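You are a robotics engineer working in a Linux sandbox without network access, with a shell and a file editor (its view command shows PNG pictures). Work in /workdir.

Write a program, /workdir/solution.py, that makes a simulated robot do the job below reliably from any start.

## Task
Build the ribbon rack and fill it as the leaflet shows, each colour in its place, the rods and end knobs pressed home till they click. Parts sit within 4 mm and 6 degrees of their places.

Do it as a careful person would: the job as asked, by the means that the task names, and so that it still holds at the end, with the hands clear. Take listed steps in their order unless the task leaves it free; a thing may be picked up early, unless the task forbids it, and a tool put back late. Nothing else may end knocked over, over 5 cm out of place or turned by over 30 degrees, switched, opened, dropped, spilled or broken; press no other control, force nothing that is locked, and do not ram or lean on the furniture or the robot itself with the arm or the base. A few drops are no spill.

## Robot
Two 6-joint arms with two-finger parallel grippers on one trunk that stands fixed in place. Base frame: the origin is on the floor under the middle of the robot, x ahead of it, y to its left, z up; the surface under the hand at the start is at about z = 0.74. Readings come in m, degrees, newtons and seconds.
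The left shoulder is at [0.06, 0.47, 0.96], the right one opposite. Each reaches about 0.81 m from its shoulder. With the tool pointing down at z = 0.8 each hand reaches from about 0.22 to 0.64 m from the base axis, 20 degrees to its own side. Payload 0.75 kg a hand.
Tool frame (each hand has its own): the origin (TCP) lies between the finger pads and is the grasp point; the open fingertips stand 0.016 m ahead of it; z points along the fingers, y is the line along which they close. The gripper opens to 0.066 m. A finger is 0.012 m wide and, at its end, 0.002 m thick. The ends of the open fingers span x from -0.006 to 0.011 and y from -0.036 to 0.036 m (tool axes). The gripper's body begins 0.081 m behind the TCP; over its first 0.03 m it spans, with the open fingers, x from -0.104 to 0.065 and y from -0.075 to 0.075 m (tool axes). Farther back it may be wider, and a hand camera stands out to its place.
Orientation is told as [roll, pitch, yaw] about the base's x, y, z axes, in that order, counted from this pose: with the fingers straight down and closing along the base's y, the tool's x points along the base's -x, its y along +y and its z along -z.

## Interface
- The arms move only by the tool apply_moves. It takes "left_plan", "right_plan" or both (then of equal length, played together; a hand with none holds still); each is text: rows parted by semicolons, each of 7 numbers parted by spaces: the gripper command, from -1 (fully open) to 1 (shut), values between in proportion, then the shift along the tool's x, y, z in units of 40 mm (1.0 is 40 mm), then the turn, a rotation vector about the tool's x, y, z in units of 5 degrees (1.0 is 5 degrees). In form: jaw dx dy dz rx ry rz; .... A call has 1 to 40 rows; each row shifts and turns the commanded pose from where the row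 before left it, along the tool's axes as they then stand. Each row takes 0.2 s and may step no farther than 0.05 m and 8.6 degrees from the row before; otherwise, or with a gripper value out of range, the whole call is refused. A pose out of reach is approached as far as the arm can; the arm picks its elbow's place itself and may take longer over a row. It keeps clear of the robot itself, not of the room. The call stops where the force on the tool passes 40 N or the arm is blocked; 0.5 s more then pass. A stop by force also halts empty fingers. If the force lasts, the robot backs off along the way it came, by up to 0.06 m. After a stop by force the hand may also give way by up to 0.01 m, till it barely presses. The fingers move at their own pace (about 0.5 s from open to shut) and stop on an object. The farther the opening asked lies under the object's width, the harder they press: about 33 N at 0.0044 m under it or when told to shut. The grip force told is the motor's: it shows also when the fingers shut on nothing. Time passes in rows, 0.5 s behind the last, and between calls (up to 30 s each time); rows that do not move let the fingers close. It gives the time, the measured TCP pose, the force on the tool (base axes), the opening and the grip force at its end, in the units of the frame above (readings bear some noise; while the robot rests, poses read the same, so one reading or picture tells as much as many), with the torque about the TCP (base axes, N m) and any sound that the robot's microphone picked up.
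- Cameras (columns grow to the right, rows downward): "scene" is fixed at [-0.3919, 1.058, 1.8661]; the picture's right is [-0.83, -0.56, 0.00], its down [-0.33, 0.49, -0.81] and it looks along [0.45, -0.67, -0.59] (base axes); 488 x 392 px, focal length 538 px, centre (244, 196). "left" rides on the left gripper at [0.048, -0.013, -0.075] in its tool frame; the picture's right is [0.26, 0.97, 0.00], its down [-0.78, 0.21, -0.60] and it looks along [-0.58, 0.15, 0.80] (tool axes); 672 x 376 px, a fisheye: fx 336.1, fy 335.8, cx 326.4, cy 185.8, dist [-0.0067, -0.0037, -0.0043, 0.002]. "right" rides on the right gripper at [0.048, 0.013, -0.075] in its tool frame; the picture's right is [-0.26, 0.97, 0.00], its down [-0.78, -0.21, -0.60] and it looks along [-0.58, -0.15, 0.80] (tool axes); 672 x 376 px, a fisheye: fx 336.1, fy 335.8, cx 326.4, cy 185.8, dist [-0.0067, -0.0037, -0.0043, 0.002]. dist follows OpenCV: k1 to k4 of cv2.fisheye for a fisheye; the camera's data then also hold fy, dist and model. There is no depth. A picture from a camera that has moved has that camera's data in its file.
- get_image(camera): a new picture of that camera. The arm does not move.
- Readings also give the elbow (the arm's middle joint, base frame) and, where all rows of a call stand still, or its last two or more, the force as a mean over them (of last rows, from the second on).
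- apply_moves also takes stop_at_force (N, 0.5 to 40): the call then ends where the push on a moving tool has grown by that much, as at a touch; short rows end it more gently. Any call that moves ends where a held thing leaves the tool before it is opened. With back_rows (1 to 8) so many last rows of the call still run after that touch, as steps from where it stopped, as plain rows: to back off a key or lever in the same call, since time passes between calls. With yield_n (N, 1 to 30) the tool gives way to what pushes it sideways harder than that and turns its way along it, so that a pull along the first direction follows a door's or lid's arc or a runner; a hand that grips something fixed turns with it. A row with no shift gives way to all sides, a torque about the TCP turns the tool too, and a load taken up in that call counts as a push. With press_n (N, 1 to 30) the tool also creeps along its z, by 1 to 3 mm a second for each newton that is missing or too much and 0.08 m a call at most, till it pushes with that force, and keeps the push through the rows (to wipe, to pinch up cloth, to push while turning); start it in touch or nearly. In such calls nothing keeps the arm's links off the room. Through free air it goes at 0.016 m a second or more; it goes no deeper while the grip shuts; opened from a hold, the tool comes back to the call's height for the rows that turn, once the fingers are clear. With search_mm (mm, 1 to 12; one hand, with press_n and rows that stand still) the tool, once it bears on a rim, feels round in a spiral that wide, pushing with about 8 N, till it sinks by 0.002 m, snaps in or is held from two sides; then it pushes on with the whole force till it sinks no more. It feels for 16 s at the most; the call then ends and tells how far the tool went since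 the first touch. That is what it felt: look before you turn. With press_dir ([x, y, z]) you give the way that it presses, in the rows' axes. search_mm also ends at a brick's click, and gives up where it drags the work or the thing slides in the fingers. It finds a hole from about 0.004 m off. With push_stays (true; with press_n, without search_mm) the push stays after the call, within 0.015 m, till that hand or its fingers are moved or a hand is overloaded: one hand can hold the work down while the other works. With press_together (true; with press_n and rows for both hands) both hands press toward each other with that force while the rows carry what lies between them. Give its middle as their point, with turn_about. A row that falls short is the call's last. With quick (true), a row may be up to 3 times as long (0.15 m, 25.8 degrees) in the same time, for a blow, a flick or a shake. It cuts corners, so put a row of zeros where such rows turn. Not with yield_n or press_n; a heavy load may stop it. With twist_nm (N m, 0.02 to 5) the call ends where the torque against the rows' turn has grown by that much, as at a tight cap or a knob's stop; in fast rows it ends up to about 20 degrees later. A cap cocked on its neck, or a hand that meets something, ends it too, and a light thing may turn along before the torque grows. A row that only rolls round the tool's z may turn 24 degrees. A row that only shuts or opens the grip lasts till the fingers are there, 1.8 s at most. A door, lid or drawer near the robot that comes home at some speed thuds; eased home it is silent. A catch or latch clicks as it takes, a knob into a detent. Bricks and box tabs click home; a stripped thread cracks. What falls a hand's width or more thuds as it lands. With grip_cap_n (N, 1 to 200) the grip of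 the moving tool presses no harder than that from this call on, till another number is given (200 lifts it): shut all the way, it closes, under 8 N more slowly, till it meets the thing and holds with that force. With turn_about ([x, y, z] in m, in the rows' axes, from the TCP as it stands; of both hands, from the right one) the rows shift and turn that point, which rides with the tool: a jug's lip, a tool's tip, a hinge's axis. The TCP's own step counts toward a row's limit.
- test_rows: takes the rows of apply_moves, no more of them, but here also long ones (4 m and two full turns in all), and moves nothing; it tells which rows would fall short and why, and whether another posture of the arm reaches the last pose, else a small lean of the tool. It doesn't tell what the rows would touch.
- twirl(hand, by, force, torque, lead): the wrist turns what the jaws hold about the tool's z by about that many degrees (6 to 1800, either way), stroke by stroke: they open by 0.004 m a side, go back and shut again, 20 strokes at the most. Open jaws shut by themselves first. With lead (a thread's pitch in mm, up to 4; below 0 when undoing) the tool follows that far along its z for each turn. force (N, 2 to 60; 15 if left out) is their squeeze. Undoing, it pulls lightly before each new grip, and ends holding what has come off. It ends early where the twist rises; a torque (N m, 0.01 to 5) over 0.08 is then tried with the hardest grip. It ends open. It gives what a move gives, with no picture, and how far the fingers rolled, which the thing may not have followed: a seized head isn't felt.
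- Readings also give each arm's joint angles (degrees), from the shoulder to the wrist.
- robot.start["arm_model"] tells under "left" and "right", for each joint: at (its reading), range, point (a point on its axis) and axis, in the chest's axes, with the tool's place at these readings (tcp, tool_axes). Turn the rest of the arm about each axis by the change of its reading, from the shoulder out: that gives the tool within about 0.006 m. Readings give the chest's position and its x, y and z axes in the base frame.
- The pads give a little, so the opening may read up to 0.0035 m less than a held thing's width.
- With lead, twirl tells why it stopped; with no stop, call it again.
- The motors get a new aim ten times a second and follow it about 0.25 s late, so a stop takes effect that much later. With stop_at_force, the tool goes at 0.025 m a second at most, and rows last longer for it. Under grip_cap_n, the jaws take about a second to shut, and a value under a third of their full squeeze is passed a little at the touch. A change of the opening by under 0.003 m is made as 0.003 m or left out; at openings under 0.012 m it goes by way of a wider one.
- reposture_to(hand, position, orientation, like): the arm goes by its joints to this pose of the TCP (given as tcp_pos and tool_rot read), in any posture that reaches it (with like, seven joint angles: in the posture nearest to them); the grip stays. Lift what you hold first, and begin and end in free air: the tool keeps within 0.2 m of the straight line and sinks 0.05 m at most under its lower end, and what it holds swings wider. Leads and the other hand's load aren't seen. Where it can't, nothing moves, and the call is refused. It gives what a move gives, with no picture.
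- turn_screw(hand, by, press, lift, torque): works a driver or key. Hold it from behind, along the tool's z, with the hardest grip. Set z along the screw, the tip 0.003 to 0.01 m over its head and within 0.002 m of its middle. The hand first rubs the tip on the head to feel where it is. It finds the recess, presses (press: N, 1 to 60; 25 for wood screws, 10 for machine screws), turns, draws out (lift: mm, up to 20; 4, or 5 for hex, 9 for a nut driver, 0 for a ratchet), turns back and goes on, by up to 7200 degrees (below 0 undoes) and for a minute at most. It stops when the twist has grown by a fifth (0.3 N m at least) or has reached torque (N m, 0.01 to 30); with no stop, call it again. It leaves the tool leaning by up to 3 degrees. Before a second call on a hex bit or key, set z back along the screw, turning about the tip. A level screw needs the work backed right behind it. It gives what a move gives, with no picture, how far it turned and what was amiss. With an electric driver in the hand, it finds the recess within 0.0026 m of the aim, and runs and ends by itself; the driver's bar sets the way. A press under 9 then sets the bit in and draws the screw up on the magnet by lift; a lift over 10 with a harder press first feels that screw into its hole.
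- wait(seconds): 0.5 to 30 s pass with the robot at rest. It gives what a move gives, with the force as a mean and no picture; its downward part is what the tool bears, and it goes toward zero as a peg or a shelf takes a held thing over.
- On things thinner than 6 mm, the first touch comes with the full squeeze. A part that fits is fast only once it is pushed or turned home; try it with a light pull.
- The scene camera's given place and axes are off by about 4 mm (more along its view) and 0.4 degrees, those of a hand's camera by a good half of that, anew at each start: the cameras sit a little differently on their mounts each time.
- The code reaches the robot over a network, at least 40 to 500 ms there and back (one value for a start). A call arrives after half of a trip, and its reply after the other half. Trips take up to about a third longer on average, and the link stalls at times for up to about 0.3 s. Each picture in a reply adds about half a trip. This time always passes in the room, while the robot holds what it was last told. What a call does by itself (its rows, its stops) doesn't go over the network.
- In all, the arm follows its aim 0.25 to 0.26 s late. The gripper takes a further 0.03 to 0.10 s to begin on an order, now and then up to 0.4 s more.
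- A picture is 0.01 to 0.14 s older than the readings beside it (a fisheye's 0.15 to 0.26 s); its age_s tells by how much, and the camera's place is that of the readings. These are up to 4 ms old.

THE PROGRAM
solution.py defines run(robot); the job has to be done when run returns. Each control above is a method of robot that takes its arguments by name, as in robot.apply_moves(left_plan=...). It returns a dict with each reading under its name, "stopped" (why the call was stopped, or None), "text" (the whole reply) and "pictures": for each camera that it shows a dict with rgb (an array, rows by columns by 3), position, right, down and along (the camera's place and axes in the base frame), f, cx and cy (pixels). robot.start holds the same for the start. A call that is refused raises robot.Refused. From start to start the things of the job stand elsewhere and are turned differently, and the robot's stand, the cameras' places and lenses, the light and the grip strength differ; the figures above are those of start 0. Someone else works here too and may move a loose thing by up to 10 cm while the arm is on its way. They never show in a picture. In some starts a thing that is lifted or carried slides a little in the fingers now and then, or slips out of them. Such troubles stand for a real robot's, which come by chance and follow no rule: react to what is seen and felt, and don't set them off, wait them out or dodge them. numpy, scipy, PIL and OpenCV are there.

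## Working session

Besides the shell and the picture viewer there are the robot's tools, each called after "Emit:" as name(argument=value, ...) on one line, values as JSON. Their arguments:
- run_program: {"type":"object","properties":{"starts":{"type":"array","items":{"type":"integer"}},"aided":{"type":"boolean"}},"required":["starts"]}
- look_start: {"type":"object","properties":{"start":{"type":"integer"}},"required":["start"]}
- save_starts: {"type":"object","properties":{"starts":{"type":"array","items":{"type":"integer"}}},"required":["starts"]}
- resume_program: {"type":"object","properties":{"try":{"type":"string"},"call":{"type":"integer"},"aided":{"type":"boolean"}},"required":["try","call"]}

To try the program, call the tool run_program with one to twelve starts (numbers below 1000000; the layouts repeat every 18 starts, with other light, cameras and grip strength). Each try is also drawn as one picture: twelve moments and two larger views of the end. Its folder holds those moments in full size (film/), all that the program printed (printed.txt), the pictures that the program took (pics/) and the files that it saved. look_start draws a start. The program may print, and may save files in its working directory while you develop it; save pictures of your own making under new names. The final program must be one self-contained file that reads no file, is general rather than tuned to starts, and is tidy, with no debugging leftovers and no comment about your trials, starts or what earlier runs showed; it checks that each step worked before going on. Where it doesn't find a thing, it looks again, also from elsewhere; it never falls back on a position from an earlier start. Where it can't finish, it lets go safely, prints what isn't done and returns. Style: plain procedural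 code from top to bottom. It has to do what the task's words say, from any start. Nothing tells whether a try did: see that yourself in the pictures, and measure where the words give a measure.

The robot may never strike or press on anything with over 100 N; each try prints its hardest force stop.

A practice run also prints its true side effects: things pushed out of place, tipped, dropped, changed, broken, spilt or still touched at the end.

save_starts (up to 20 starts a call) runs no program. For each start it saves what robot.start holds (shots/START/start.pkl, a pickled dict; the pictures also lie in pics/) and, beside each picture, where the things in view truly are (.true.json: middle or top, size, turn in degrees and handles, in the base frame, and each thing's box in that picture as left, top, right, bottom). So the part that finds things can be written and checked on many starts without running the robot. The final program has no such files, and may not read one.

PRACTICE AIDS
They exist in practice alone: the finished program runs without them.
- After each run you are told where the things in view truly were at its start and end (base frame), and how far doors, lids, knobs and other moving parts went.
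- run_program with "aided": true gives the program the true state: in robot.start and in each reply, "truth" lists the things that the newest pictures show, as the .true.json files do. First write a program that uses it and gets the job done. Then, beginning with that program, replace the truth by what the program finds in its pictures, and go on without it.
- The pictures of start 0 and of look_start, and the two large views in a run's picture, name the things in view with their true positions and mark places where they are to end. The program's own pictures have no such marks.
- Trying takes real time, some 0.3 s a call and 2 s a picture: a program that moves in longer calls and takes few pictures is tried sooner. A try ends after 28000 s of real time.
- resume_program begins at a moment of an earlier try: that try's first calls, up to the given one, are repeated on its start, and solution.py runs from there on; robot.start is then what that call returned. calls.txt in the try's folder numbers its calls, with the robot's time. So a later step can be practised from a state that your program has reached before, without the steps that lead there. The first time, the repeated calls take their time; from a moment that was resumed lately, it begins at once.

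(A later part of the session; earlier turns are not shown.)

Emit:
run_program(starts=[511,512,513,514,515,516,517,518,519,520,523,526])

```text
start 511: the program ran to its end; ended at 1045 s after 596 calls; force stops 0; side effects: none; picture: runs/064_start511/film.png
truly, at the start (base frame, m): rack base middle [0.439, -0.089, 0.754], turned -92.0 degrees; rack upright middle [0.447, 0.315, 0.828], turned -3.0 degrees; ribbon spool middle [0.437, -0.386, 0.774], turned -1.0 degrees; ribbon spool middle [0.534, -0.444, 0.774], turned -1.0 degrees; ribbon spool middle [0.339, -0.384, 0.774], turned -1.0 degrees; ribbon spool middle [0.536, -0.332, 0.774], turned -1.0 degrees; ribbon spool middle [0.435, -0.498, 0.774], turned -1.0 degrees; ribbon spool middle [0.338, -0.44, 0.774], turned -1.0 degrees; ribbon spool middle [0.535, -0.388, 0.774], turned -1.0 degrees; ribbon spool middle [0.337, -0.496, 0.774], turned -1.0 degrees; ribbon spool middle [0.438, -0.33, 0.774], turned -1.0 degrees; ribbon spool middle [0.533, -0.5, 0.774], turned -1.0 degrees; ribbon spool middle [0.34, -0.328, 0.774], turned -1.0 degrees; ribbon spool middle [0.436, -0.442, 0.774], turned -1.0 degrees; guide bar middle [0.329, 0.202, 0.768], turned -93.0 degrees; long rod middle [0.56, 0.195, 0.762], turned -3.0 degrees
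truly, at the end (base frame, m): rack base middle [0.403, -0.047, 0.754], turned -96.0 degrees; rack upright middle [0.427, 0.025, 0.828], turned -6.0 degrees; ribbon spool middle [0.352, 0.007, 0.808], turned 172.0 degrees; ribbon spool middle [0.349, -0.011, 0.807], turned -6.0 degrees; ribbon spool middle [0.347, -0.029, 0.807], turned -6.0 degrees; ribbon spool middle [0.345, -0.048, 0.807], turned -6.0 degrees; ribbon spool middle [0.344, -0.066, 0.806], turned -6.0 degrees; ribbon spool middle [0.423, -0.003, 0.842], turned 173.0 degrees; ribbon spool middle [0.417, -0.057, 0.842], turned 173.0 degrees; ribbon spool middle [0.419, -0.039, 0.842], turned 174.0 degrees; ribbon spool middle [0.422, -0.021, 0.842], turned 174.0 degrees; ribbon spool middle [0.491, -0.046, 0.877], turned -6.0 degrees; ribbon spool middle [0.493, -0.028, 0.877], turned 174.0 degrees; ribbon spool middle [0.495, -0.01, 0.877], turned -7.0 degrees; guide bar middle [0.298, -0.044, 0.776], turned -96.0 degrees; end knob middle [0.342, -0.087, 0.808], turned -8.0 degrees
The rack is built and filled.
calls 596 real 2289

start 512: the program ran to its end; ended at 1132 s after 624 calls; force stops 1, the hardest at 40 N; side effects: none; picture: runs/064_start512/film.png
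truly, at the start (base frame, m): rack base middle [0.461, -0.036, 0.754], turned -73.0 degrees; rack upright middle [0.457, 0.393, 0.828], turned -12.0 degrees; ribbon spool middle [0.449, -0.324, 0.774], turned 5.0 degrees; ribbon spool middle [0.552, -0.37, 0.774], turned 5.0 degrees; ribbon spool middle [0.352, -0.333, 0.774], turned 5.0 degrees; ribbon spool middle [0.542, -0.259, 0.774], turned 5.0 degrees; ribbon spool middle [0.46, -0.435, 0.774], turned 5.0 degrees; ribbon spool middle [0.357, -0.389, 0.774], turned 5.0 degrees; ribbon spool middle [0.547, -0.314, 0.774], turned 5.0 degrees; ribbon spool middle [0.362, -0.444, 0.774], turned 5.0 degrees; ribbon spool middle [0.444, -0.268, 0.774], turned 5.0 degrees; ribbon spool middle [0.557, -0.426, 0.774], turned 5.0 degrees; ribbon spool middle [0.347, -0.277, 0.774], turned 5.0 degrees; ribbon spool middle [0.455, -0.379, 0.774], turned 5.0 degrees; guide bar middle [0.303, 0.325, 0.763], turned 54.0 degrees; long rod middle [0.55, 0.257, 0.762], turned -12.0 degrees
truly, at the end (base frame, m): rack base middle [0.415, -0.048, 0.754], turned -96.0 degrees; rack upright middle [0.437, 0.024, 0.828], turned -6.0 degrees; ribbon spool middle [0.363, 0.005, 0.807], turned 173.0 degrees; ribbon spool middle [0.362, -0.013, 0.807], turned -6.0 degrees; ribbon spool middle [0.359, -0.031, 0.807], turned 174.0 degrees; ribbon spool middle [0.357, -0.049, 0.807], turned -6.0 degrees; ribbon spool middle [0.356, -0.067, 0.806], turned -5.0 degrees; ribbon spool middle [0.435, -0.003, 0.842], turned 174.0 degrees; ribbon spool middle [0.429, -0.058, 0.842], turned 174.0 degrees; ribbon spool middle [0.432, -0.04, 0.842], turned -7.0 degrees; ribbon spool middle [0.433, -0.021, 0.842], turned 174.0 degrees;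 ribbon spool middle [0.502, -0.048, 0.877], turned 174.0 degrees; ribbon spool middle [0.504, -0.03, 0.877], turned 174.0 degrees; ribbon spool middle [0.506, -0.012, 0.877], turned 174.0 degrees; guide bar middle [0.31, -0.048, 0.776], turned 84.0 degrees; end knob middle [0.354, -0.089, 0.808], turned 169.0 degrees
knob 3: a move was stopped: stopped in row 2 (right hand): the force on the tool passed its limit at 40 N (the readings are from after the stop); the commanded pose is now the measured one
bar: the bar is not where it was
The rack is built and filled.
calls 624 real 2337

start 513: the program ran to its end; ended at 1197 s after 691 calls; force stops 0; side effects: none; picture: runs/064_start513/film.png
truly, at the start (base frame, m): rack base middle [0.471, -0.061, 0.754], turned -88.0 degrees; rack upright middle [0.467, 0.356, 0.828], turned -2.0 degrees; ribbon spool middle [0.455, -0.313, 0.774], turned 5.0 degrees; ribbon spool middle [0.558, -0.359, 0.774], turned 5.0 degrees; ribbon spool middle [0.357, -0.322, 0.774], turned 5.0 degrees; ribbon spool middle [0.547, -0.248, 0.774], turned 5.0 degrees; ribbon spool middle [0.465, -0.424, 0.774], turned 5.0 degrees; ribbon spool middle [0.362, -0.377, 0.774], turned 5.0 degrees; ribbon spool middle [0.552, -0.303, 0.774], turned 5.0 degrees; ribbon spool middle [0.368, -0.433, 0.774], turned 5.0 degrees; ribbon spool middle [0.45, -0.257, 0.774], turned 5.0 degrees; ribbon spool middle [0.563, -0.415, 0.774], turned 5.0 degrees; ribbon spool middle [0.352, -0.266, 0.774], turned 5.0 degrees; ribbon spool middle [0.46, -0.368, 0.774], turned 5.0 degrees; guide bar middle [0.332, 0.169, 0.76], turned 118.0 degrees; long rod middle [0.582, 0.238, 0.762], turned -2.0 degrees
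truly, at the end (base frame, m): rack base middle [0.395, -0.05, 0.754], turned -97.0 degrees; rack upright middle [0.418, 0.022, 0.828], turned -7.0 degrees; ribbon spool middle [0.344, 0.004, 0.807], turned -7.0 degrees; ribbon spool middle [0.341, -0.014, 0.807], turned -7.0 degrees; ribbon spool middle [0.339, -0.032, 0.807], turned 173.0 degrees; ribbon spool middle [0.337, -0.05, 0.807], turned -7.0 degrees; ribbon spool middle [0.335, -0.068, 0.806], turned -7.0 degrees; ribbon spool middle [0.415, -0.006, 0.842], turned 173.0 degrees; ribbon spool middle [0.408, -0.061, 0.842], turned -7.0 degrees; ribbon spool middle [0.41, -0.043, 0.842], turned -7.0 degrees; ribbon spool middle [0.412, -0.024, 0.842], turned 173.0 degrees; ribbon spool middle [0.482, -0.051, 0.877], turned -7.0 degrees; ribbon spool middle [0.484, -0.033, 0.877], turned -7.0 degrees; ribbon spool middle [0.486, -0.015, 0.877], turned -7.0 degrees; guide bar middle [0.289, -0.047, 0.776], turned -96.0 degrees; end knob middle [0.333, -0.089, 0.808], turned 173.0 degrees
The rack is built and filled.
calls 691 real 2584

start 514: the program ran to its end; ended at 1183 s after 626 calls; force stops 0; side effects: none; picture: runs/064_start514/film.png
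truly, at the start (base frame, m): rack base middle [0.477, -0.037, 0.754], turned -66.0 degrees; rack upright middle [0.51, 0.387, 0.828], turned 0.0 degrees; ribbon spool middle [0.484, -0.336, 0.774], turned -3.0 degrees; ribbon spool middle [0.58, -0.397, 0.774], turned -3.0 degrees; ribbon spool middle [0.386, -0.331, 0.774], turned -3.0 degrees; ribbon spool middle [0.585, -0.285, 0.774], turned -3.0 degrees; ribbon spool middle [0.479, -0.448, 0.774], turned -3.0 degrees; ribbon spool middle [0.384, -0.387, 0.774], turned -3.0 degrees; ribbon spool middle [0.582, -0.341, 0.774], turned -3.0 degrees; ribbon spool middle [0.381, -0.443, 0.774], turned -3.0 degrees; ribbon spool middle [0.487, -0.28, 0.774], turned -3.0 degrees; ribbon spool middle [0.577, -0.452, 0.774], turned -3.0 degrees; ribbon spool middle [0.389, -0.275, 0.774], turned -3.0 degrees; ribbon spool middle [0.482, -0.392, 0.774], turned -3.0 degrees; guide bar middle [0.382, 0.332, 0.766], turned -95.0 degrees; long rod middle [0.63, 0.273, 0.762], turned 0.0 degrees
truly, at the end (base frame, m): rack base middle [0.419, -0.034, 0.754], turned -99.0 degrees; rack upright middle [0.445, 0.036, 0.828], turned -9.0 degrees; ribbon spool middle [0.37, 0.021, 0.807], turned -9.0 degrees; ribbon spool middle [0.367, 0.003, 0.807], turned -9.0 degrees; ribbon spool middle [0.364, -0.014, 0.807], turned -9.0 degrees; ribbon spool middle [0.361, -0.032, 0.807], turned -9.0 degrees; ribbon spool middle [0.359, -0.05, 0.806], turned 171.0 degrees; ribbon spool middle [0.441, 0.009, 0.842], turned 170.0 degrees; ribbon spool middle [0.432, -0.046, 0.842], turned 171.0 degrees; ribbon spool middle [0.435, -0.027, 0.842], turned -9.0 degrees; ribbon spool middle [0.438, -0.009, 0.842], turned -10.0 degrees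; ribbon spool middle [0.507, -0.039, 0.877], turned -9.0 degrees; ribbon spool middle [0.509, -0.02, 0.877], turned -9.0 degrees; ribbon spool middle [0.511, -0.002, 0.878], turned -9.0 degrees; guide bar middle [0.314, -0.028, 0.776], turned -99.0 degrees; end knob middle [0.356, -0.072, 0.808], turned 106.0 degrees
The rack is built and filled.
calls 626 real 2505

start 515: the program ran to its end; ended at 1374 s after 632 calls; force stops 0; side effects: none; picture: runs/064_start515/film.png
truly, at the start (base frame, m): rack base middle [0.464, -0.067, 0.754], turned -98.0 degrees; rack upright middle [0.456, 0.379, 0.828], turned 1.0 degrees; ribbon spool middle [0.474, -0.307, 0.774], turned 0.0 degrees; ribbon spool middle [0.572, -0.363, 0.774], turned 0.0 degrees; ribbon spool middle [0.376, -0.308, 0.774], turned 0.0 degrees; ribbon spool middle [0.571, -0.251, 0.774], turned 0.0 degrees; ribbon spool middle [0.474, -0.419, 0.774], turned 0.0 degrees; ribbon spool middle [0.376, -0.364, 0.774], turned 0.0 degrees; ribbon spool middle [0.572, -0.307, 0.774], turned 0.0 degrees; ribbon spool middle [0.376, -0.42, 0.774], turned 0.0 degrees; ribbon spool middle [0.473, -0.251, 0.774], turned 0.0 degrees; ribbon spool middle [0.572, -0.419, 0.774], turned 0.0 degrees; ribbon spool middle [0.375, -0.252, 0.774], turned 0.0 degrees; ribbon spool middle [0.474, -0.363, 0.774], turned 0.0 degrees; guide bar middle [0.329, 0.199, 0.763], turned -39.0 degrees; long rod middle [0.577, 0.267, 0.762], turned 1.0 degrees
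truly, at the end (base frame, m): rack base middle [0.395, -0.038, 0.754], turned -96.0 degrees; rack upright middle [0.417, 0.034, 0.828], turned -6.0 degrees; ribbon spool middle [0.344, 0.016, 0.807], turned -6.0 degrees; ribbon spool middle [0.342, -0.002, 0.807], turned -6.0 degrees; ribbon spool middle [0.339, -0.02, 0.807], turned -6.0 degrees; ribbon spool middle [0.337, -0.04, 0.807], turned -6.0 degrees; ribbon spool middle [0.336, -0.058, 0.806], turned -6.0 degrees; ribbon spool middle [0.414, 0.007, 0.842], turned 174.0 degrees; ribbon spool middle [0.409, -0.047, 0.842], turned 174.0 degrees; ribbon spool middle [0.411, -0.029, 0.842], turned -6.0 degrees; ribbon spool middle [0.413, -0.011, 0.842], turned 174.0 degrees; ribbon spool middle [0.483, -0.038, 0.877], turned -5.0 degrees; ribbon spool middle [0.485, -0.02, 0.877], turned -6.0 degrees; ribbon spool middle [0.486, -0.001, 0.877], turned -6.0 degrees; guide bar middle [0.289, -0.037, 0.776], turned 84.0 degrees; end knob middle [0.334, -0.078, 0.808], turned 174.0 degrees
knob 3: the knob 3 is not where it was
The rack is built and filled.
calls 632 real 2755

start 516: the program ran to its end; ended at 1117 s after 632 calls; force stops 0; side effects: none; picture: runs/064_start516/film.png
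truly, at the start (base frame, m): rack base middle [0.463, -0.024, 0.754], turned 98.0 degrees; rack upright middle [0.417, 0.391, 0.828], turned 1.0 degrees; ribbon spool middle [0.424, -0.29, 0.774], turned -1.0 degrees; ribbon spool middle [0.521, -0.347, 0.774], turned -1.0 degrees; ribbon spool middle [0.326, -0.288, 0.774], turned -1.0 degrees; ribbon spool middle [0.523, -0.235, 0.774], turned -1.0 degrees; ribbon spool middle [0.422, -0.402, 0.774], turned -1.0 degrees; ribbon spool middle [0.325, -0.344, 0.774], turned -1.0 degrees; ribbon spool middle [0.522, -0.291, 0.774], turned -1.0 degrees; ribbon spool middle [0.324, -0.4, 0.774], turned -1.0 degrees; ribbon spool middle [0.425, -0.234, 0.774], turned -1.0 degrees; ribbon spool middle [0.52, -0.403, 0.774], turned -1.0 degrees; ribbon spool middle [0.327, -0.232, 0.774], turned -1.0 degrees; ribbon spool middle [0.423, -0.346, 0.774], turned -1.0 degrees; guide bar middle [0.308, 0.268, 0.768], turned -89.0 degrees; long rod middle [0.54, 0.279, 0.762], turned 1.0 degrees
truly, at the end (base frame, m): rack base middle [0.374, -0.043, 0.754], turned -103.0 degrees; rack upright middle [0.405, 0.026, 0.828], turned -13.0 degrees; ribbon spool middle [0.329, 0.016, 0.807], turned 167.0 degrees; ribbon spool middle [0.325, -0.001, 0.807], turned -13.0 degrees; ribbon spool middle [0.321, -0.019, 0.807], turned 167.0 degrees; ribbon spool middle [0.317, -0.037, 0.807], turned -13.0 degrees; ribbon spool middle [0.313, -0.054, 0.806], turned -12.0 degrees; ribbon spool middle [0.399, 0.0, 0.842], turned 167.0 degrees; ribbon spool middle [0.387, -0.054, 0.841], turned 167.0 degrees; ribbon spool middle [0.391, -0.036, 0.842], turned 167.0 degrees; ribbon spool middle [0.395, -0.019, 0.842], turned 167.0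 degrees; ribbon spool middle [0.462, -0.053, 0.877], turned -13.0 degrees; ribbon spool middle [0.465, -0.036, 0.877], turned -13.0 degrees; ribbon spool middle [0.469, -0.018, 0.877], turned 167.0 degrees; guide bar middle [0.269, -0.029, 0.776], turned -103.0 degrees; long rod middle [0.322, -0.015, 0.809], turned 165.0 degrees
The rack is built and filled.
calls 632 real 2429

start 517: the program ran to its end; ended at 1339 s after 643 calls; force stops 0; side effects: none; picture: runs/064_start517/film.png
truly, at the start (base frame, m): rack base middle [0.49, 0.012, 0.754], turned -66.0 degrees; rack upright middle [0.52, 0.423, 0.828], turned -3.0 degrees; ribbon spool middle [0.488, -0.273, 0.774], turned -2.0 degrees; ribbon spool middle [0.585, -0.332, 0.774], turned -2.0 degrees; ribbon spool middle [0.39, -0.27, 0.774], turned -2.0 degrees; ribbon spool middle [0.588, -0.22, 0.774], turned -2.0 degrees; ribbon spool middle [0.485, -0.385, 0.774], turned -2.0 degrees; ribbon spool middle [0.389, -0.326, 0.774], turned -2.0 degrees; ribbon spool middle [0.586, -0.276, 0.774], turned -2.0 degrees; ribbon spool middle [0.387, -0.382, 0.774], turned -2.0 degrees; ribbon spool middle [0.49, -0.217, 0.774], turned -2.0 degrees; ribbon spool middle [0.583, -0.388, 0.774], turned -2.0 degrees; ribbon spool middle [0.392, -0.214, 0.774], turned -2.0 degrees; ribbon spool middle [0.487, -0.329, 0.774], turned -2.0 degrees; guide bar middle [0.403, 0.308, 0.768], turned -93.0 degrees; long rod middle [0.634, 0.303, 0.762], turned -3.0 degrees
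truly, at the end (base frame, m): rack base middle [0.435, -0.024, 0.754], turned -94.0 degrees; rack upright middle [0.454, 0.049, 0.828], turned -4.0 degrees; ribbon spool middle [0.381, 0.028, 0.807], turned -4.0 degrees; ribbon spool middle [0.379, 0.01, 0.807], turned -4.0 degrees; ribbon spool middle [0.378, -0.008, 0.807], turned 176.0 degrees; ribbon spool middle [0.377, -0.026, 0.807], turned 176.0 degrees; ribbon spool middle [0.376, -0.044, 0.806], turned -4.0 degrees; ribbon spool middle [0.452, 0.021, 0.842], turned 176.0 degrees; ribbon spool middle [0.449, -0.033, 0.842], turned -4.0 degrees; ribbon spool middle [0.45, -0.015, 0.842], turned -4.0 degrees; ribbon spool middle [0.451, 0.003, 0.842], turned -4.0 degrees; ribbon spool middle [0.522, -0.019, 0.877], turned -4.0 degrees; ribbon spool middle [0.523, -0.001, 0.877], turned -4.0 degrees; ribbon spool middle [0.524, 0.017, 0.877], turned -4.0 degrees; guide bar middle [0.329, -0.027, 0.776], turned 87.0 degrees; end knob middle [0.375, -0.066, 0.808], turned 177.0 degrees
The rack is built and filled.
calls 643 real 2948

start 518: the program ran to its end; ended at 1288 s after 676 calls; force stops 0; side effects: none; picture: runs/064_start518/film.png
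truly, at the start (base frame, m): rack base middle [0.49, 0.028, 0.754], turned -84.0 degrees; rack upright middle [0.453, 0.46, 0.828], turned 4.0 degrees; ribbon spool middle [0.429, -0.23, 0.774], turned -2.0 degrees; ribbon spool middle [0.525, -0.289, 0.774], turned -2.0 degrees; ribbon spool middle [0.331, -0.226, 0.774], turned -2.0 degrees; ribbon spool middle [0.529, -0.177, 0.774], turned -2.0 degrees; ribbon spool middle [0.425, -0.342, 0.774], turned -2.0 degrees; ribbon spool middle [0.329, -0.282, 0.774], turned -2.0 degrees; ribbon spool middle [0.527, -0.233, 0.774], turned -2.0 degrees; ribbon spool middle [0.327, -0.338, 0.774], turned -2.0 degrees; ribbon spool middle [0.431, -0.174, 0.774], turned -2.0 degrees; ribbon spool middle [0.523, -0.345, 0.774], turned -2.0 degrees; ribbon spool middle [0.333, -0.17, 0.774], turned -2.0 degrees; ribbon spool middle [0.427, -0.286, 0.774], turned -2.0 degrees; guide bar middle [0.341, 0.269, 0.764], turned 58.0 degrees; long rod middle [0.58, 0.354, 0.762], turned 4.0 degrees
truly, at the end (base frame, m): rack base middle [0.411, 0.003, 0.754], turned -84.0 degrees; rack upright middle [0.418, 0.078, 0.828], turned 6.0 degrees; ribbon spool middle [0.349, 0.044, 0.807], turned -175.0 degrees; ribbon spool middle [0.351, 0.026, 0.807], turned 5.0 degrees; ribbon spool middle [0.352, 0.008, 0.807], turned 6.0 degrees; ribbon spool middle [0.354, -0.009, 0.807], turned 6.0 degrees; ribbon spool middle [0.356, -0.028, 0.806], turned 6.0 degrees; ribbon spool middle [0.42, 0.051, 0.842], turned -174.0 degrees; ribbon spool middle [0.426, -0.002, 0.842], turned 6.0 degrees; ribbon spool middle [0.424, 0.016, 0.842], turned 6.0 degrees; ribbon spool middle [0.423, 0.033, 0.842], turned -175.0 degrees; ribbon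 spool middle [0.495, 0.022, 0.877], turned 6.0 degrees; ribbon spool middle [0.494, 0.04, 0.877], turned 6.0 degrees; ribbon spool middle [0.492, 0.058, 0.878], turned 6.0 degrees; guide bar middle [0.307, -0.017, 0.776], turned -84.0 degrees; end knob middle [0.359, -0.049, 0.808], turned -2.0 degrees
The rack is built and filled.
calls 676 real 2782

start 519: the program ran to its end; ended at 1197 s after 679 calls; force stops 0; side effects: none; picture: runs/064_start519/film.png
truly, at the start (base frame, m): rack base middle [0.428, -0.127, 0.754], turned -89.0 degrees; rack upright middle [0.434, 0.275, 0.828], turned 11.0 degrees; ribbon spool middle [0.453, -0.402, 0.774], turned -8.0 degrees; ribbon spool middle [0.542, -0.471, 0.774], turned -8.0 degrees; ribbon spool middle [0.356, -0.389, 0.774], turned -8.0 degrees; ribbon spool middle [0.558, -0.36, 0.774], turned -8.0 degrees; ribbon spool middle [0.438, -0.513, 0.774], turned -8.0 degrees; ribbon spool middle [0.348, -0.444, 0.774], turned -8.0 degrees; ribbon spool middle [0.55, -0.416, 0.774], turned -8.0 degrees; ribbon spool middle [0.341, -0.5, 0.774], turned -8.0 degrees; ribbon spool middle [0.461, -0.347, 0.774], turned -8.0 degrees; ribbon spool middle [0.535, -0.527, 0.774], turned -8.0 degrees; ribbon spool middle [0.364, -0.333, 0.774], turned -8.0 degrees; ribbon spool middle [0.445, -0.458, 0.774], turned -8.0 degrees; guide bar middle [0.33, 0.059, 0.76], turned 141.0 degrees; long rod middle [0.573, 0.186, 0.762], turned 11.0 degrees
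truly, at the end (base frame, m): rack base middle [0.391, -0.095, 0.754], turned -89.0 degrees; rack upright middle [0.404, -0.021, 0.828], turned 1.0 degrees; ribbon spool middle [0.334, -0.05, 0.807], turned -179.0 degrees; ribbon spool middle [0.333, -0.068, 0.807], turned 1.0 degrees; ribbon spool middle [0.334, -0.087, 0.807], turned -178.0 degrees; ribbon spool middle [0.335, -0.105, 0.806], turned 2.0 degrees; ribbon spool middle [0.335, -0.123, 0.806], turned 2.0 degrees; ribbon spool middle [0.405, -0.049, 0.842], turned -179.0 degrees; ribbon spool middle [0.407, -0.103, 0.841], turned 2.0 degrees; ribbon spool middle [0.406, -0.085, 0.842], turned 1.0 degrees; ribbon spool middle [0.405, -0.067, 0.842], turned -179.0 degrees; ribbon spool middle [0.477, -0.085, 0.877], turned -179.0 degrees; ribbon spool middle [0.478, -0.066, 0.877], turned 2.0 degrees; ribbon spool middle [0.477, -0.048, 0.877], turned 1.0 degrees; guide bar middle [0.287, -0.108, 0.776], turned 91.0 degrees; end knob middle [0.335, -0.143, 0.808], turned -178.0 degrees
The rack is built and filled.
calls 679 real 2724

start 520: the program ran to its end; ended at 1318 s after 653 calls; force stops 0; side effects: none; picture: runs/064_start520/film.png
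truly, at the start (base frame, m): rack base middle [0.402, -0.153, 0.754], turned 96.0 degrees; rack upright middle [0.405, 0.249, 0.828], turned 3.0 degrees; ribbon spool middle [0.4, -0.428, 0.774], turned 4.0 degrees; ribbon spool middle [0.502, -0.477, 0.774], turned 4.0 degrees; ribbon spool middle [0.302, -0.436, 0.774], turned 4.0 degrees; ribbon spool middle [0.493, -0.365, 0.774], turned 4.0 degrees; ribbon spool middle [0.408, -0.54, 0.774], turned 4.0 degrees; ribbon spool middle [0.306, -0.492, 0.774], turned 4.0 degrees; ribbon spool middle [0.497, -0.421, 0.774], turned 4.0 degrees; ribbon spool middle [0.31, -0.547, 0.774], turned 4.0 degrees; ribbon spool middle [0.395, -0.373, 0.774], turned 4.0 degrees; ribbon spool middle [0.506, -0.533, 0.774], turned 4.0 degrees; ribbon spool middle [0.298, -0.38, 0.774], turned 4.0 degrees; ribbon spool middle [0.404, -0.484, 0.774], turned 4.0 degrees; guide bar middle [0.3, 0.123, 0.768], turned -87.0 degrees; long rod middle [0.531, 0.141, 0.762], turned 3.0 degrees
truly, at the end (base frame, m): rack base middle [0.367, -0.118, 0.754], turned -101.0 degrees; rack upright middle [0.397, -0.049, 0.828], turned -11.0 degrees; ribbon spool middle [0.32, -0.061, 0.808], turned 169.0 degrees; ribbon spool middle [0.317, -0.079, 0.807], turned -12.0 degrees; ribbon spool middle [0.313, -0.096, 0.807], turned -12.0 degrees; ribbon spool middle [0.31, -0.114, 0.806], turned 169.0 degrees; ribbon spool middle [0.306, -0.132, 0.806], turned -11.0 degrees; ribbon spool middle [0.391, -0.076, 0.842], turned -12.0 degrees; ribbon spool middle [0.38, -0.129, 0.842], turned 168.0 degrees; ribbon spool middle [0.384, -0.111, 0.842], turned -11.0 degrees; ribbon spool middle [0.387, -0.093, 0.842], turned 168.0 degrees; ribbon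 spool middle [0.454, -0.127, 0.877], turned -10.0 degrees; ribbon spool middle [0.457, -0.109, 0.877], turned 171.0 degrees; ribbon spool middle [0.462, -0.092, 0.878], turned -10.0 degrees; guide bar middle [0.262, -0.107, 0.776], turned -101.0 degrees; long rod middle [0.314, -0.091, 0.809], turned 166.0 degrees
The rack is built and filled.
calls 653 real 2899

start 523: the program ran to its end; ended at 1293 s after 602 calls; force stops 0; side effects: none; picture: runs/064_start523/film.png
truly, at the start (base frame, m): rack base middle [0.507, -0.037, 0.754], turned -100.0 degrees; rack upright middle [0.481, 0.385, 0.828], turned -4.0 degrees; ribbon spool middle [0.482, -0.292, 0.774], turned -7.0 degrees; ribbon spool middle [0.572, -0.361, 0.774], turned -7.0 degrees; ribbon spool middle [0.384, -0.28, 0.774], turned -7.0 degrees; ribbon spool middle [0.586, -0.249, 0.774], turned -7.0 degrees; ribbon spool middle [0.467, -0.403, 0.774], turned -7.0 degrees; ribbon spool middle [0.377, -0.335, 0.774], turned -7.0 degrees; ribbon spool middle [0.579, -0.305, 0.774], turned -7.0 degrees; ribbon spool middle [0.37, -0.391, 0.774], turned -7.0 degrees; ribbon spool middle [0.489, -0.237, 0.774], turned -7.0 degrees; ribbon spool middle [0.564, -0.416, 0.774], turned -7.0 degrees; ribbon spool middle [0.392, -0.224, 0.774], turned -7.0 degrees; ribbon spool middle [0.474, -0.348, 0.774], turned -7.0 degrees; guide bar middle [0.362, 0.272, 0.768], turned -94.0 degrees; long rod middle [0.593, 0.264, 0.762], turned -4.0 degrees
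truly, at the end (base frame, m): rack base middle [0.403, -0.046, 0.754], turned -99.0 degrees; rack upright middle [0.43, 0.025, 0.828], turned -9.0 degrees; ribbon spool middle [0.355, 0.01, 0.807], turned -10.0 degrees; ribbon spool middle [0.352, -0.008, 0.807], turned -10.0 degrees; ribbon spool middle [0.349, -0.026, 0.807], turned -10.0 degrees; ribbon spool middle [0.346, -0.044, 0.807], turned 170.0 degrees; ribbon spool middle [0.343, -0.062, 0.806], turned -9.0 degrees; ribbon spool middle [0.425, -0.002, 0.842], turned 171.0 degrees; ribbon spool middle [0.416, -0.056, 0.842], turned 171.0 degrees; ribbon spool middle [0.42, -0.038, 0.842], turned -9.0 degrees; ribbon spool middle [0.422, -0.02, 0.842], turned -9.0 degrees; ribbon spool middle [0.491, -0.051, 0.877], turned -9.0 degrees; ribbon spool middle [0.494, -0.033, 0.877], turned -10.0 degrees; ribbon spool middle [0.496, -0.015, 0.877], turned 171.0 degrees; guide bar middle [0.298, -0.039, 0.776], turned -99.0 degrees; end knob middle [0.34, -0.083, 0.808], turned -10.0 degrees
bar: the bar has slipped from the fingers
The rack is built and filled.
calls 602 real 2545

start 526: the program ran to its end; ended at 1344 s after 655 calls; force stops 0; side effects: none; picture: runs/064_start526/film.png
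truly, at the start (base frame, m): rack base middle [0.475, -0.083, 0.754], turned -91.0 degrees; rack upright middle [0.516, 0.37, 0.828], turned 0.0 degrees; ribbon spool middle [0.487, -0.324, 0.774], turned -8.0 degrees; ribbon spool middle [0.577, -0.392, 0.774], turned -8.0 degrees; ribbon spool middle [0.39, -0.311, 0.774], turned -8.0 degrees; ribbon spool middle [0.592, -0.281, 0.774], turned -8.0 degrees; ribbon spool middle [0.472, -0.435, 0.774], turned -8.0 degrees; ribbon spool middle [0.383, -0.366, 0.774], turned -8.0 degrees; ribbon spool middle [0.584, -0.336, 0.774], turned -8.0 degrees; ribbon spool middle [0.375, -0.422, 0.774], turned -8.0 degrees; ribbon spool middle [0.495, -0.268, 0.774], turned -8.0 degrees; ribbon spool middle [0.57, -0.447, 0.774], turned -8.0 degrees; ribbon spool middle [0.397, -0.255, 0.774], turned -8.0 degrees; ribbon spool middle [0.48, -0.379, 0.774], turned -8.0 degrees; guide bar middle [0.355, 0.213, 0.763], turned -75.0 degrees; long rod middle [0.636, 0.256, 0.762], turned 0.0 degrees
truly, at the end (base frame, m): rack base middle [0.423, -0.068, 0.754], turned -94.0 degrees; rack upright middle [0.444, 0.005, 0.828], turned -4.0 degrees; ribbon spool middle [0.37, -0.015, 0.807], turned -5.0 degrees; ribbon spool middle [0.369, -0.033, 0.807], turned 175.0 degrees; ribbon spool middle [0.367, -0.051, 0.807], turned 176.0 degrees; ribbon spool middle [0.366, -0.069, 0.807], turned 176.0 degrees; ribbon spool middle [0.365, -0.087, 0.806], turned -3.0 degrees; ribbon spool middle [0.442, -0.022, 0.843], turned 175.0 degrees; ribbon spool middle [0.438, -0.076, 0.842], turned -4.0 degrees; ribbon spool middle [0.439, -0.058, 0.842], turned -4.0 degrees; ribbon spool middle [0.441, -0.04, 0.842], turned 175.0 degrees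; ribbon spool middle [0.511, -0.065, 0.877], turned -4.0 degrees; ribbon spool middle [0.513, -0.046, 0.877], turned -5.0 degrees; ribbon spool middle [0.513, -0.028, 0.877], turned -4.0 degrees; guide bar middle [0.318, -0.069, 0.776], turned -94.0 degrees; end knob middle [0.363, -0.11, 0.808], turned -6.0 degrees
The rack is built and filled.
calls 655 real 2760
```

```bash
cd /workdir/runs; for r in 064_*; do echo $r snaps $(grep -c "snap" $r/log.txt) reach $(grep -c "out of reach" $r/log.txt) thud $(grep -ci "thud" $r/log.txt); done; awk '/== held knob 3/,/== held bar/' 064_start512/log.txt | cut -c1-190 | tail -n 75
```

```text
064_start511 snaps 6 reach 0 thud 0
064_start512 snaps 6 reach 0 thud 0
064_start513 snaps 6 reach 0 thud 0
064_start514 snaps 6 reach 0 thud 0
064_start515 snaps 6 reach 0 thud 0
064_start516 snaps 6 reach 0 thud 0
064_start517 snaps 6 reach 0 thud 0
064_start518 snaps 6 reach 0 thud 0
064_start519 snaps 6 reach 0 thud 0
064_start520 snaps 6 reach 0 thud 0
064_start523 snaps 6 reach 0 thud 0
064_start526 snaps 6 reach 0 thud 0
  #544 r t984 n1 at [501. -71. 888.] err [ 0.2 -0.9 -0.  -0.2  0.1 -0. ] F [-1.1, -14.2, 0.0] gap 24.8 g 32.9
   push 12 short [ 0.2 -0.9 -0.1 -0.2  0.1 -0. ]
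  #545 l t986 n1 at [508.  48. 886.] err [-0.1  0.2 -0.3  0.2  0.  -0.4] F [4.8, -2.1, -3.1] gap 0.0 g 26.5
  #545 r t986 n1 at [501. -71. 888.] err [-0.  -0.1  0.  -0.  -0.1  0. ] F [-2.3, -0.8, 0.6] gap 24.8 g 32.7
  #546 r t987 n0 at [501. -71. 888.] err  F [-0.9, 1.0, -1.1] gap 35.7 g 0.0
  #547 r t989 n4 at [ 496. -110.  919.] err [-1.  -0.3 -0.3  0.   0.1 -0.1] F [6.3, 3.0, -1.5] gap 35.7 g 0.0
  #548 r see up:80/0.91 knob2:6/0.88 knob3:38/0.97 s1:25/0.60 s3:21/0.95 s4:33/1.00 s5:30/0.93 s6:10/0.90 s7:10/1.00 s10:31/1.00 s11:10/1.00 s12:85/0.99
   placed knob 3 38/0.97 [ 0.  -0.3 -0.1 -0.1 -0.  -0.2] base [415.9 -44.4 768.2   0.   -0.   -6.1]
   brace [ 68.  22. 120.  80. 104. -41.]
  #549 l t991 n4 at [513.  72. 888.] err [ 0.1 -0.1 -0.1 -0.1 -0.1 -0.2] F [-5.3, 4.1, 1.5] gap 0.0 g 25.9
  #550 l see up:68/1.00
  #551 l t994 n3 at [510.  50. 889.] err [ 0.4  0.5  0.3  0.   0.1 -0.2] F [-5.1, 2.6, 0.7] gap 0.0 g 25.9
  #552 l see up:75/1.00
  #553 l t995 n1 at [509.  43. 889.] err [ 0.9 -0.8  1.  -0.2 -0.   0.3] F [-2.0, 1.1, 1.8] gap 0.0 g 25.6
  #554 r t998 n10 at [ 491. -106.  888.] err [-0.2  1.3  0.6  0.2 -0.3  0. ] F [1.3, 0.6, 1.3] gap 0.0 g 25.9
  #555 r see base:38/0.82 up:66/0.98 knob1:6/0.33 knob2:39/0.95 s2:31/0.81 s3:3/1.00 s4:16/0.94 s5:9/1.00 s6:9/0.78 s8:31/0.94 s9:33/0.97 s10:71/1.00 s11:13/1.00 s12:33/1.00
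  #556 r t1000 n2 at [494. -91. 887.] err [ 0.4  0.6 -0.5 -0.2 -0.2  0.2] F [-4.8, -3.8, 0.9] gap 0.0 g 25.9
  #557 r see base:27/0.93 up:67/0.94 knob2:37/0.93 s2:22/0.91 s3:9/0.89 s4:19/0.89 s5:12/1.00 s6:7/0.86 s8:31/1.00 s9:33/1.00 s10:67/0.99 s11:10/1.00 s12:40/1.00
  #558 r t1002 n1 at [496. -87. 886.] err [ 1.3 -0.6 -1.1 -0.4 -0.2  0. ] F [-4.4, -6.0, 0.9] gap 0.0 g 26.4
  #559 l t1004 n1 at [510.  43. 889.] err [ 0.7  0.5  0.3 -0.1 -0.1  0.2] F [-4.5, 13.3, 1.5] gap 0.0 g 25.7
  #559 r t1004 n1 at [498. -87. 886.] err [ 3.1 -3.7 -1.8 -0.2  0.3 -0.6] F [-5.7, -13.6, 1.5] gap 0.0 g 25.8
   push 4 short [ 3.6 -3.5 -1.9 -0.2  0.3 -0.6]
  #560 l t1005 n1 at [510.  42. 889.] err [ 0.7  0.   0.5 -0.1 -0.   0.1] F [-0.9, 15.8, 1.3] gap 0.0 g 26.0
  #560 r t1005 n1 at [498. -87. 886.] err [ 3.5 -3.9 -1.2 -0.4 -0.2 -0.3] F [3.5, -10.0, -2.3] gap 0.0 g 25.6
   push 8 short [ 4.  -3.6 -1.3 -0.4 -0.3 -0.3]
  #561 l t1006 n1 at [510.  42. 889.] err [ 0.8  0.   0.4 -0.   0.2  0.2] F [3.1, 13.7, -0.9] gap 0.0 g 25.7
  #561 r t1006 n1 at [498. -87. 887.] err [ 3.3 -3.8 -0.9 -0.2  0.  -0.7] F [2.5, -13.8, -2.0] gap 0.0 g 25.8
   push 12 short [ 3.9 -3.5 -0.9 -0.2 -0.  -0.7]
  #562 l t1007 n1 at [510.  42. 889.] err [ 0.8 -0.3  0.7 -0.2 -0.2  0. ] F [6.4, 17.9, 0.5] gap 0.0 g 25.6
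  #562 r t1007 n1 at [498. -86. 887.] err [ 3.4 -3.2 -0.2 -0.1 -0.1 -0.5] F [-0.3, -17.6, -2.7] gap 0.0 g 26.0
   push 16 short [ 3.9 -2.9 -0.2 -0.1 -0.1 -0.5]
  #563 STOP stopped in row 2 (right hand): the force on the tool passed its limit at 40 N (the readings are from after the stop); the commanded pose is now the measured one heard: snap
  #564 l t1010 n1 at [510.  42. 901.] err [ 1.1 -2.  12.8 -0.6 -1.  -0.1] F [4.9, -3.6, -2.2] gap 0.0 g 26.1
  #564 r t1010 n1 at [499. -87. 888.] err [ 0.1 -0.2  0.7  0.1  0.  -0. ] F [1.1, 1.1, -2.5] gap 0.0 g 0.0
  #565 r t1011 n3 at [ 494. -106.  900.] err [ 1.6  2.3 12.6  0.7 -1.2  0.1] F [4.9, 4.4, -2.6] gap 0.0 g 0.0
== done knob 3 call 565
step left bar merit 0.32 G [-10. -34.   0.  49.  94.  94.] q [ -0.  19. 140.  56.  39.  -5.]
  #566 l t1020 n20 at [317. 397. 834.] err [ 1.9 -4.4  4.2 -1.1 -1.1 -0. ] F [4.1, -0.4, -4.1] gap 23.1 g 0.1
  #567 l see mat:53/0.96 bar:79/0.58
TROUBLE bar the bar is not where it was
  #568 l t1025 n10 at [ 301.  362. 1031.] err [ 0.7  2.1  0.9 -0.  -0.3  0.3] F [0.5, 0.9, -3.1] gap 23.1 g 0.0
  #569 r t1029 n14 at [ 299. -360. 1035.] err [-0.8  0.2  5.4  1.  -0.9 -0.1] F [3.1, 2.3, 1.1] gap 0.0 g 0.1
  #570 r t1032 n5 at [ 313. -168. 1012.] err [-0.6 -0.5  0.6  0.1 -0.   0.1] F [-3.2, -4.8, -2.1] gap 66.0 g 0.0
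  #571 r see mat:19/1.00 tray:99/1.00 base:107/0.99 up:40/1.00 knob1:21/0.95 knob2:20/0.95 knob3:20/1.00 s1:17/1.00 s2:8/1.00 s3:17/0.88 s4:17/1.00 s5:17/0.88 s6:4/0.75 s7:17/1.00 s8:26/0.85
  #572 r t1034 n3 at [ 309. -120.  971.] err [ 0.5 -0.4 -0.4 -0.2 -0.2  0.1] F [-3.7, -5.7, -1.2] gap 66.0 g 0.0
  #573 r see mat:11/1.00 tray:93/1.00 base:106/0.96 up:49/1.00 knob1:25/0.92 knob2:26/0.96 knob3:24/1.00 s1:19/0.95 s2:9/0.89 s3:19/1.00 s4:19/1.00 s5:20/0.95 s7:19/1.00 s8:30/0.80 s9:18/0.9
  #574 l t1036 n3 at [243. 373. 963.] err [-0.4 -0.1  1.6  0.  -0.2 -0.1] F [0.7, -0.2, 0.6] gap 65.6 g 0.0
  #575 l see mat:107/1.00 base:13/1.00 bar:114/0.75 up:17/0.88
  #575 l see try bar 8 [ 289.  342.  757. -123.   21.   89.] all 115/0.84 mat:107/1.00 base:13/1.00 bar:115/0.84 up:17/0.88
  #576 l t1042 n5 at [289. 343. 868.] err [ 0.3 -0.5 -0.3  0.1 -0.1 -0.4] F [-3.5, 3.0, 0.3] gap 65.6 g 0.0
  #577 l see mat:81/1.00 base:8/0.25 bar:120/0.89
  #577 l see try bar 11 [ 290.  343.  753. -112.   33.  106.] all 237/0.90 mat:81/1.00 base:8/0.25 bar:123/0.93
  #578 l t1050 n9 at [244. 343. 908.] err [ 0.2  0.9  0.1  0.1  0.1 -0.2] F [3.2, -2.8, 0.2] gap 65.6 g 0.1
  #579 l see mat:67/1.00 base:8/1.00 bar:115/0.90
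  #579 l see try bar 8 [ 291.  343.  753. -112.   33.  106.] all 352/0.91 mat:67/1.00 base:8/1.00 bar:115/0.94
step left bar merit 0.36 G [-10.  14.   0.  49.  94.  94.] q [  7.  25. 136.  49.  46.  21.]
  #580 l t1061 n9 at [301. 365. 816.] err [ 0.2  0.4  0.3  0.   0.2 -0.1] F [-4.0, -0.4, 0.6] gap 23.1 g 0.0
  #581 l see mat:75/0.92 bar:146/0.98
  #582 l t1063 n3 at [291. 343. 784.] err [ 0.2 -0.3  0.8  0.2 -0.1  0.1] F [1.5, -0.1, 2.6] gap 23.1 g 0.1
  #583 l see mat:64/0.94 bar:203/0.98
  #584 l t1065 n3 at [283. 331. 763.] err [-0.6 -0.5 -0.3  0.  -0.2 -0.4] F [-2.9, 0.7, 2.5] gap 23.1 g 0.1
  #585 l t1067 n0 at [284. 330. 763.] err  F [-5.0, 1.0, 4.3] gap 12.9 g 33.0
  #586 l t1069 n4 at [282. 330. 801.] err [-1.6 -0.  -2.  -0.1  0.4 -0.1] F [3.0, -1.7, -4.4] gap 12.9 g 32.9
step right bar merit 0.36 G [  0.  57.   8. 114. 114. -24.] q [  46.   16.   88.   28.   51. -110.]
  #587 r t1073 n15 at [ 365.  -80. 1054.] err [ 0.5  0.   1.2  0.2 -0.2 -0.2] F [0.1, 0.7, -2.5] gap 30.9 g 0.2
  #588 l t1077 n14 at [346.  -3. 995.] err [ 0.3  0.7 -0.5  0.2  0.  -0.1] F [-2.7, 2.7, 1.0] gap 12.9 g 33.3
  #589 l see f-1:65/0.63 tray:30/1.00 base:28/1.00 bar:154/0.90 up:32/1.00 knob1:12/0.83 s2:18/0.83 s3:8/0.88 s4:3/1.00 s5:6/1.00 s6:21/0.95 s8:20/0.95 s9:19/0.89 s10:3/1.00 s11:18/0.44
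  #590 r see f1:72/0.85 mat:25/1.00 base:16/1.00 bar:74/0.85 up:22/0.95 s6:7/1.00
  #591 r t1080 n3 at [ 367.  -53. 1019.] err [-1.3  0.3  0.2  0.1 -0.   0.3] F [-4.0, -3.5, -0.6] gap 30.9 g 0.1
  #592 r see mat:46/1.00 base:16/1.00 bar:86/0.91 up:33/1.00 s6:9/0.89
  #593 r t1082 n3 at [369. -40. 999.] err [-0.1  0.5  0.3 -0.1  0.1 -0. ] F [1.6, 0.8, 1.8] gap 30.9 g 0.1
  #594 r t1083 n0 at [369. -40. 998.] err  F [1.5, -0.5, 3.0] gap 12.9 g 32.6
  #595 l t1084 n0 at [349.  -2. 994.] err  F [-0.1, 1.7, 0.4] gap 23.8 g 0.1
  #596 l t1086 n4 at [ 352.   44. 1014.] err [ 0.2  0.1  0.9 -0.2  0.   0.1] F [4.1, -3.2, -1.2] gap 23.8 g 0.0
== held bar call 596
```

```bash
cd /workdir/runs; grep -B14 -A16 "TROUBLE" 064_start523/log.txt | cut -c1-170; echo -----; grep -B4 -A14 "TROUBLE" 064_start515/log.txt | cut -c1-170
```

```text
  #537 r t1146 n1 at [496. -84. 886.] err [ 0.   0.   0.   0.  -0.1 -0. ] F [-2.6, -0.8, -1.3] gap 24.8 g 29.4
  #538 r t1147 n0 at [496. -83. 886.] err  F [-4.7, -1.1, 0.6] gap 35.8 g 0.0
  #539 r t1150 n4 at [ 496. -132.  897.] err [-0.6  0.3 -1.7  0.   0.1 -0.1] F [6.7, 2.2, -3.8] gap 35.8 g 0.0
  #540 r see mat:10/1.00 base:7/0.86 up:45/0.93 knob3:32/1.00 s12:92/0.99
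   placed knob 3 32/1.00 [-0.1  0.5 -0.   0.  -0.  -0.2] base [409.4 -51.2 768.1   0.   -0.1  -9.9]
== done knob 3 call 540
step left bar merit 0.67 G [  -0.  -63.    4. -101. -101.  -42.] q [ -1.  29. 125.  63.  53.  33.]
  #541 l t1160 n26 at [383. 379. 829.] err [-0.7 -0.2 -2.5 -0.3  0.3 -0.1] F [4.7, 0.2, -4.4] gap 31.0 g 0.1
  #542 l see mat:65/0.97 bar:39/0.97
  #543 l t1163 n2 at [382. 350. 802.] err [ 0.5 -0.4 -0.3 -0.1 -0.2 -0.1] F [1.2, -0.1, 2.7] gap 31.0 g 0.0
  #544 l see mat:92/0.96 bar:70/0.94
  #545 l t1166 n3 at [377. 333. 784.] err [-2.3 -0.4 -0.9  0.1  0.1 -0.4] F [-0.7, 1.0, 2.5] gap 31.0 g 0.2
  #546 l t1168 n0 at [378. 333. 784.] err  F [1.9, 0.7, 2.0] gap 13.2 g 28.6
  #547 STOP stopped in row 5 (left hand): the held thing left the tool; the commanded pose is now the measured one
TROUBLE bar the bar has slipped from the fingers
  #548 l t1175 n16 at [ 301.  360. 1033.] err [ 0.6  0.5  3.2 -0.1 -1.   0.5] F [1.3, -0.2, -2.8] gap 0.0 g 22.5
  #549 r t1179 n13 at [ 300. -358. 1026.] err [ 0.2  1.7 -4.2 -0.2  1.1  0. ] F [5.6, 1.0, 1.7] gap 35.8 g 0.1
  #550 r t1182 n5 at [ 308. -173. 1010.] err [ 0.9  1.4 -1.7  0.3  0.5 -0.1] F [-3.1, -4.7, -1.4] gap 66.0 g 0.1
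  #551 r see mat:22/1.00 tray:111/1.00 base:87/1.00 up:43/0.98 knob1:21/1.00 knob2:22/0.95 knob3:20/0.90 s1:17/0.94 s2:13/0.92 s3:18/0.89 s4:19/0.89 s5:18/0.94 s6:11/1.00
  #552 r t1185 n4 at [287. -96. 971.] err [ 0.  -0.9  0.3  0.  -0.  -0.1] F [-3.0, -5.2, -0.5] gap 66.0 g 0.1
  #553 r see mat:7/1.00 tray:99/1.00 base:104/0.99 up:53/0.96 knob1:24/0.96 knob2:26/0.96 knob3:24/1.00 s1:17/1.00 s2:18/1.00 s3:19/1.00 s4:19/1.00 s5:19/1.00 s6:4/0.50 s
  #554 l t1188 n3 at [273. 331. 952.] err [-0.8 -1.3  4.1 -0.2  0.3 -0.3] F [0.1, -0.1, 3.1] gap 65.6 g 0.1
  #555 l see mat:84/1.00 base:15/1.00 up:31/1.00
  #555 l see try bar 12 [375. 270. 780.  -0.   3. 173.] all 89/1.00 mat:84/1.00 base:15/1.00 bar:89/1.00 up:31/1.00
  #556 l t1193 n4 at [349. 318. 877.] err [ 0.1 -2.4  0.7 -0.1  0.  -0. ] F [-4.9, 2.1, 1.8] gap 65.6 g 0.1
  #557 l see mat:115/1.00 base:57/0.98 bar:100/1.00 up:32/1.00 s4:11/1.00 s5:10/1.00 s10:9/1.00
  #557 l see try bar 13 [375. 270. 781.  -2.   1. 175.] all 191/1.00 mat:116/0.99 base:57/0.98 bar:101/1.00 up:32/1.00 s4:11/1.00 s5:10/0.90 s10:9/1.00
step left bar merit 0.68 G [  -0.  -63.    4. -101. -101.  -42.] q [ -1.  29. 124.  62.  53.  32.]
  #558 l t1209 n21 at [384. 380. 829.] err [-0.2  1.  -1.1  0.  -0.1 -0. ] F [-3.5, 0.1, 2.3] gap 30.8 g 0.1
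  #559 l see mat:61/0.92 bar:39/0.95
  #560 l t1212 n3 at [380. 352. 798.] err [-1.6  2.4 -2.2 -0.   0.4  0. ] F [0.6, -0.1, 2.1] gap 30.8 g 0.0
-----
  #543 l see tray:63/1.00 base:64/0.91 up:31/1.00 knob1:10/0.90 knob2:13/0.85 knob3:23/0.78 s2:20/1.00 s3:25/0.80 s4:24/1.00 s5:25/1.00 s6:20/0.40 s8:22/0.91 s9:21/0.95 s
  #544 r see mat:22/1.00 tray:31/1.00 base:70/1.00 up:62/1.00 rod1:4/0.49 rod3:7/0.71 knob1:16/0.94 knob2:24/0.79 knob3:27/1.00 s2:15/0.87 s3:10/1.00 s4:13/0.85 s5:11/1.0
  #545 r t1190 n3 at [ 391.  -26. 1015.] err [-0.7  0.  -0.5  0.  -0.1 -0.1] F [-3.6, -4.5, -0.9] gap 43.0 g 0.1
  #546 r see mat:6/1.00 tray:18/1.00 base:63/1.00 up:62/1.00 rod3:8/0.88 knob1:16/1.00 knob2:25/0.96 knob3:21/0.70 s2:27/0.93 s3:10/1.00 s4:14/1.00 s5:12/1.00 s6:16/1.00 
TROUBLE knob 3 the knob 3 is not where it was
  #547 l t1198 n11 at [ 299.  361. 1029.] err [-0.6  0.6 -1.1  0.  -0.2  0.3] F [4.3, -1.3, 1.1] gap 19.1 g 33.2
  #548 r t1202 n17 at [ 300. -360. 1029.] err [-0.1 -0.4 -1.4  0.1  0.1  0. ] F [3.6, 1.9, 0.9] gap 43.0 g 0.0
  #549 r t1205 n6 at [ 292. -163. 1012.] err [-1.4 -1.3 -0.   0.1  0.3  0. ] F [-3.4, -4.9, -1.4] gap 66.0 g 0.0
  #550 r see mat:21/0.95 tray:107/1.00 base:95/0.98 up:42/0.98 rod3:5/1.00 knob1:21/0.90 knob2:20/0.90 s1:17/1.00 s2:12/1.00 s3:17/0.88 s4:18/0.83 s5:18/0.89 s6:9/0.67 s7
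  #551 r t1209 n5 at [270. -85. 971.] err [ 0.3 -0.4 -0.2  0.2 -0.3 -0. ] F [-1.7, -4.1, -0.3] gap 66.0 g 0.1
  #552 r see mat:7/1.00 tray:109/1.00 base:111/0.99 up:54/0.98 rod3:11/0.56 knob1:24/1.00 knob2:26/0.88 s1:17/1.00 s2:18/0.89 s3:19/0.95 s4:19/1.00 s5:20/1.00 s6:4/0.75 s
step left knob 3 merit 1 G [   0.   -0.   13.   -0. -180.    0.] q [ 25. -25. 121.  -1.  74.   6.]
step right knob 3 merit 0.63 G [  0. -12.  -8. -48. -48. -80.] q [ 44.  22.  82.  41.  50. 114.]
  #553 r t1215 n17 at [ 391.  -56. 1047.] err [ 0.8  0.9  0.3 -0.   0.3  0. ] F [-4.7, -4.1, -1.5] gap 43.0 g 0.0
  #554 l t1220 n11 at [391.  12. 997.] err [ 0.8 -1.1  3.  -0.1  0.1  0.1] F [-2.6, 3.0, 1.1] gap 19.1 g 33.3
  #555 l see tray:65/1.00 base:64/0.92 up:30/0.97 knob1:12/0.83 knob2:13/0.85 knob3:24/0.88 s2:20/0.95 s3:25/0.88 s4:21/1.00 s5:25/1.00 s6:20/0.50 s8:21/0.95 s9:20/0.95 s
  #556 r see mat:16/1.00 tray:30/1.00 base:68/1.00 up:63/0.98 rod1:5/0.74 rod3:7/0.71 knob1:16/1.00 knob2:25/0.96 knob3:27/0.96 s2:15/0.80 s3:11/1.00 s4:13/1.00 s5:11/1.0
  #557 r t1224 n2 at [ 392.  -28. 1019.] err [ 0.5 -0.2  0.6  0.1 -0.1 -0.1] F [-5.0, -4.5, -1.0] gap 43.0 g 0.0
  #558 r see mat:7/1.00 tray:21/1.00 base:63/1.00 up:62/1.00 rod1:5/0.85 rod3:7/1.00 knob1:16/1.00 knob2:24/0.92 knob3:24/0.96 s2:23/0.91 s3:11/1.00 s4:14/1.00 s5:12/1.00
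```

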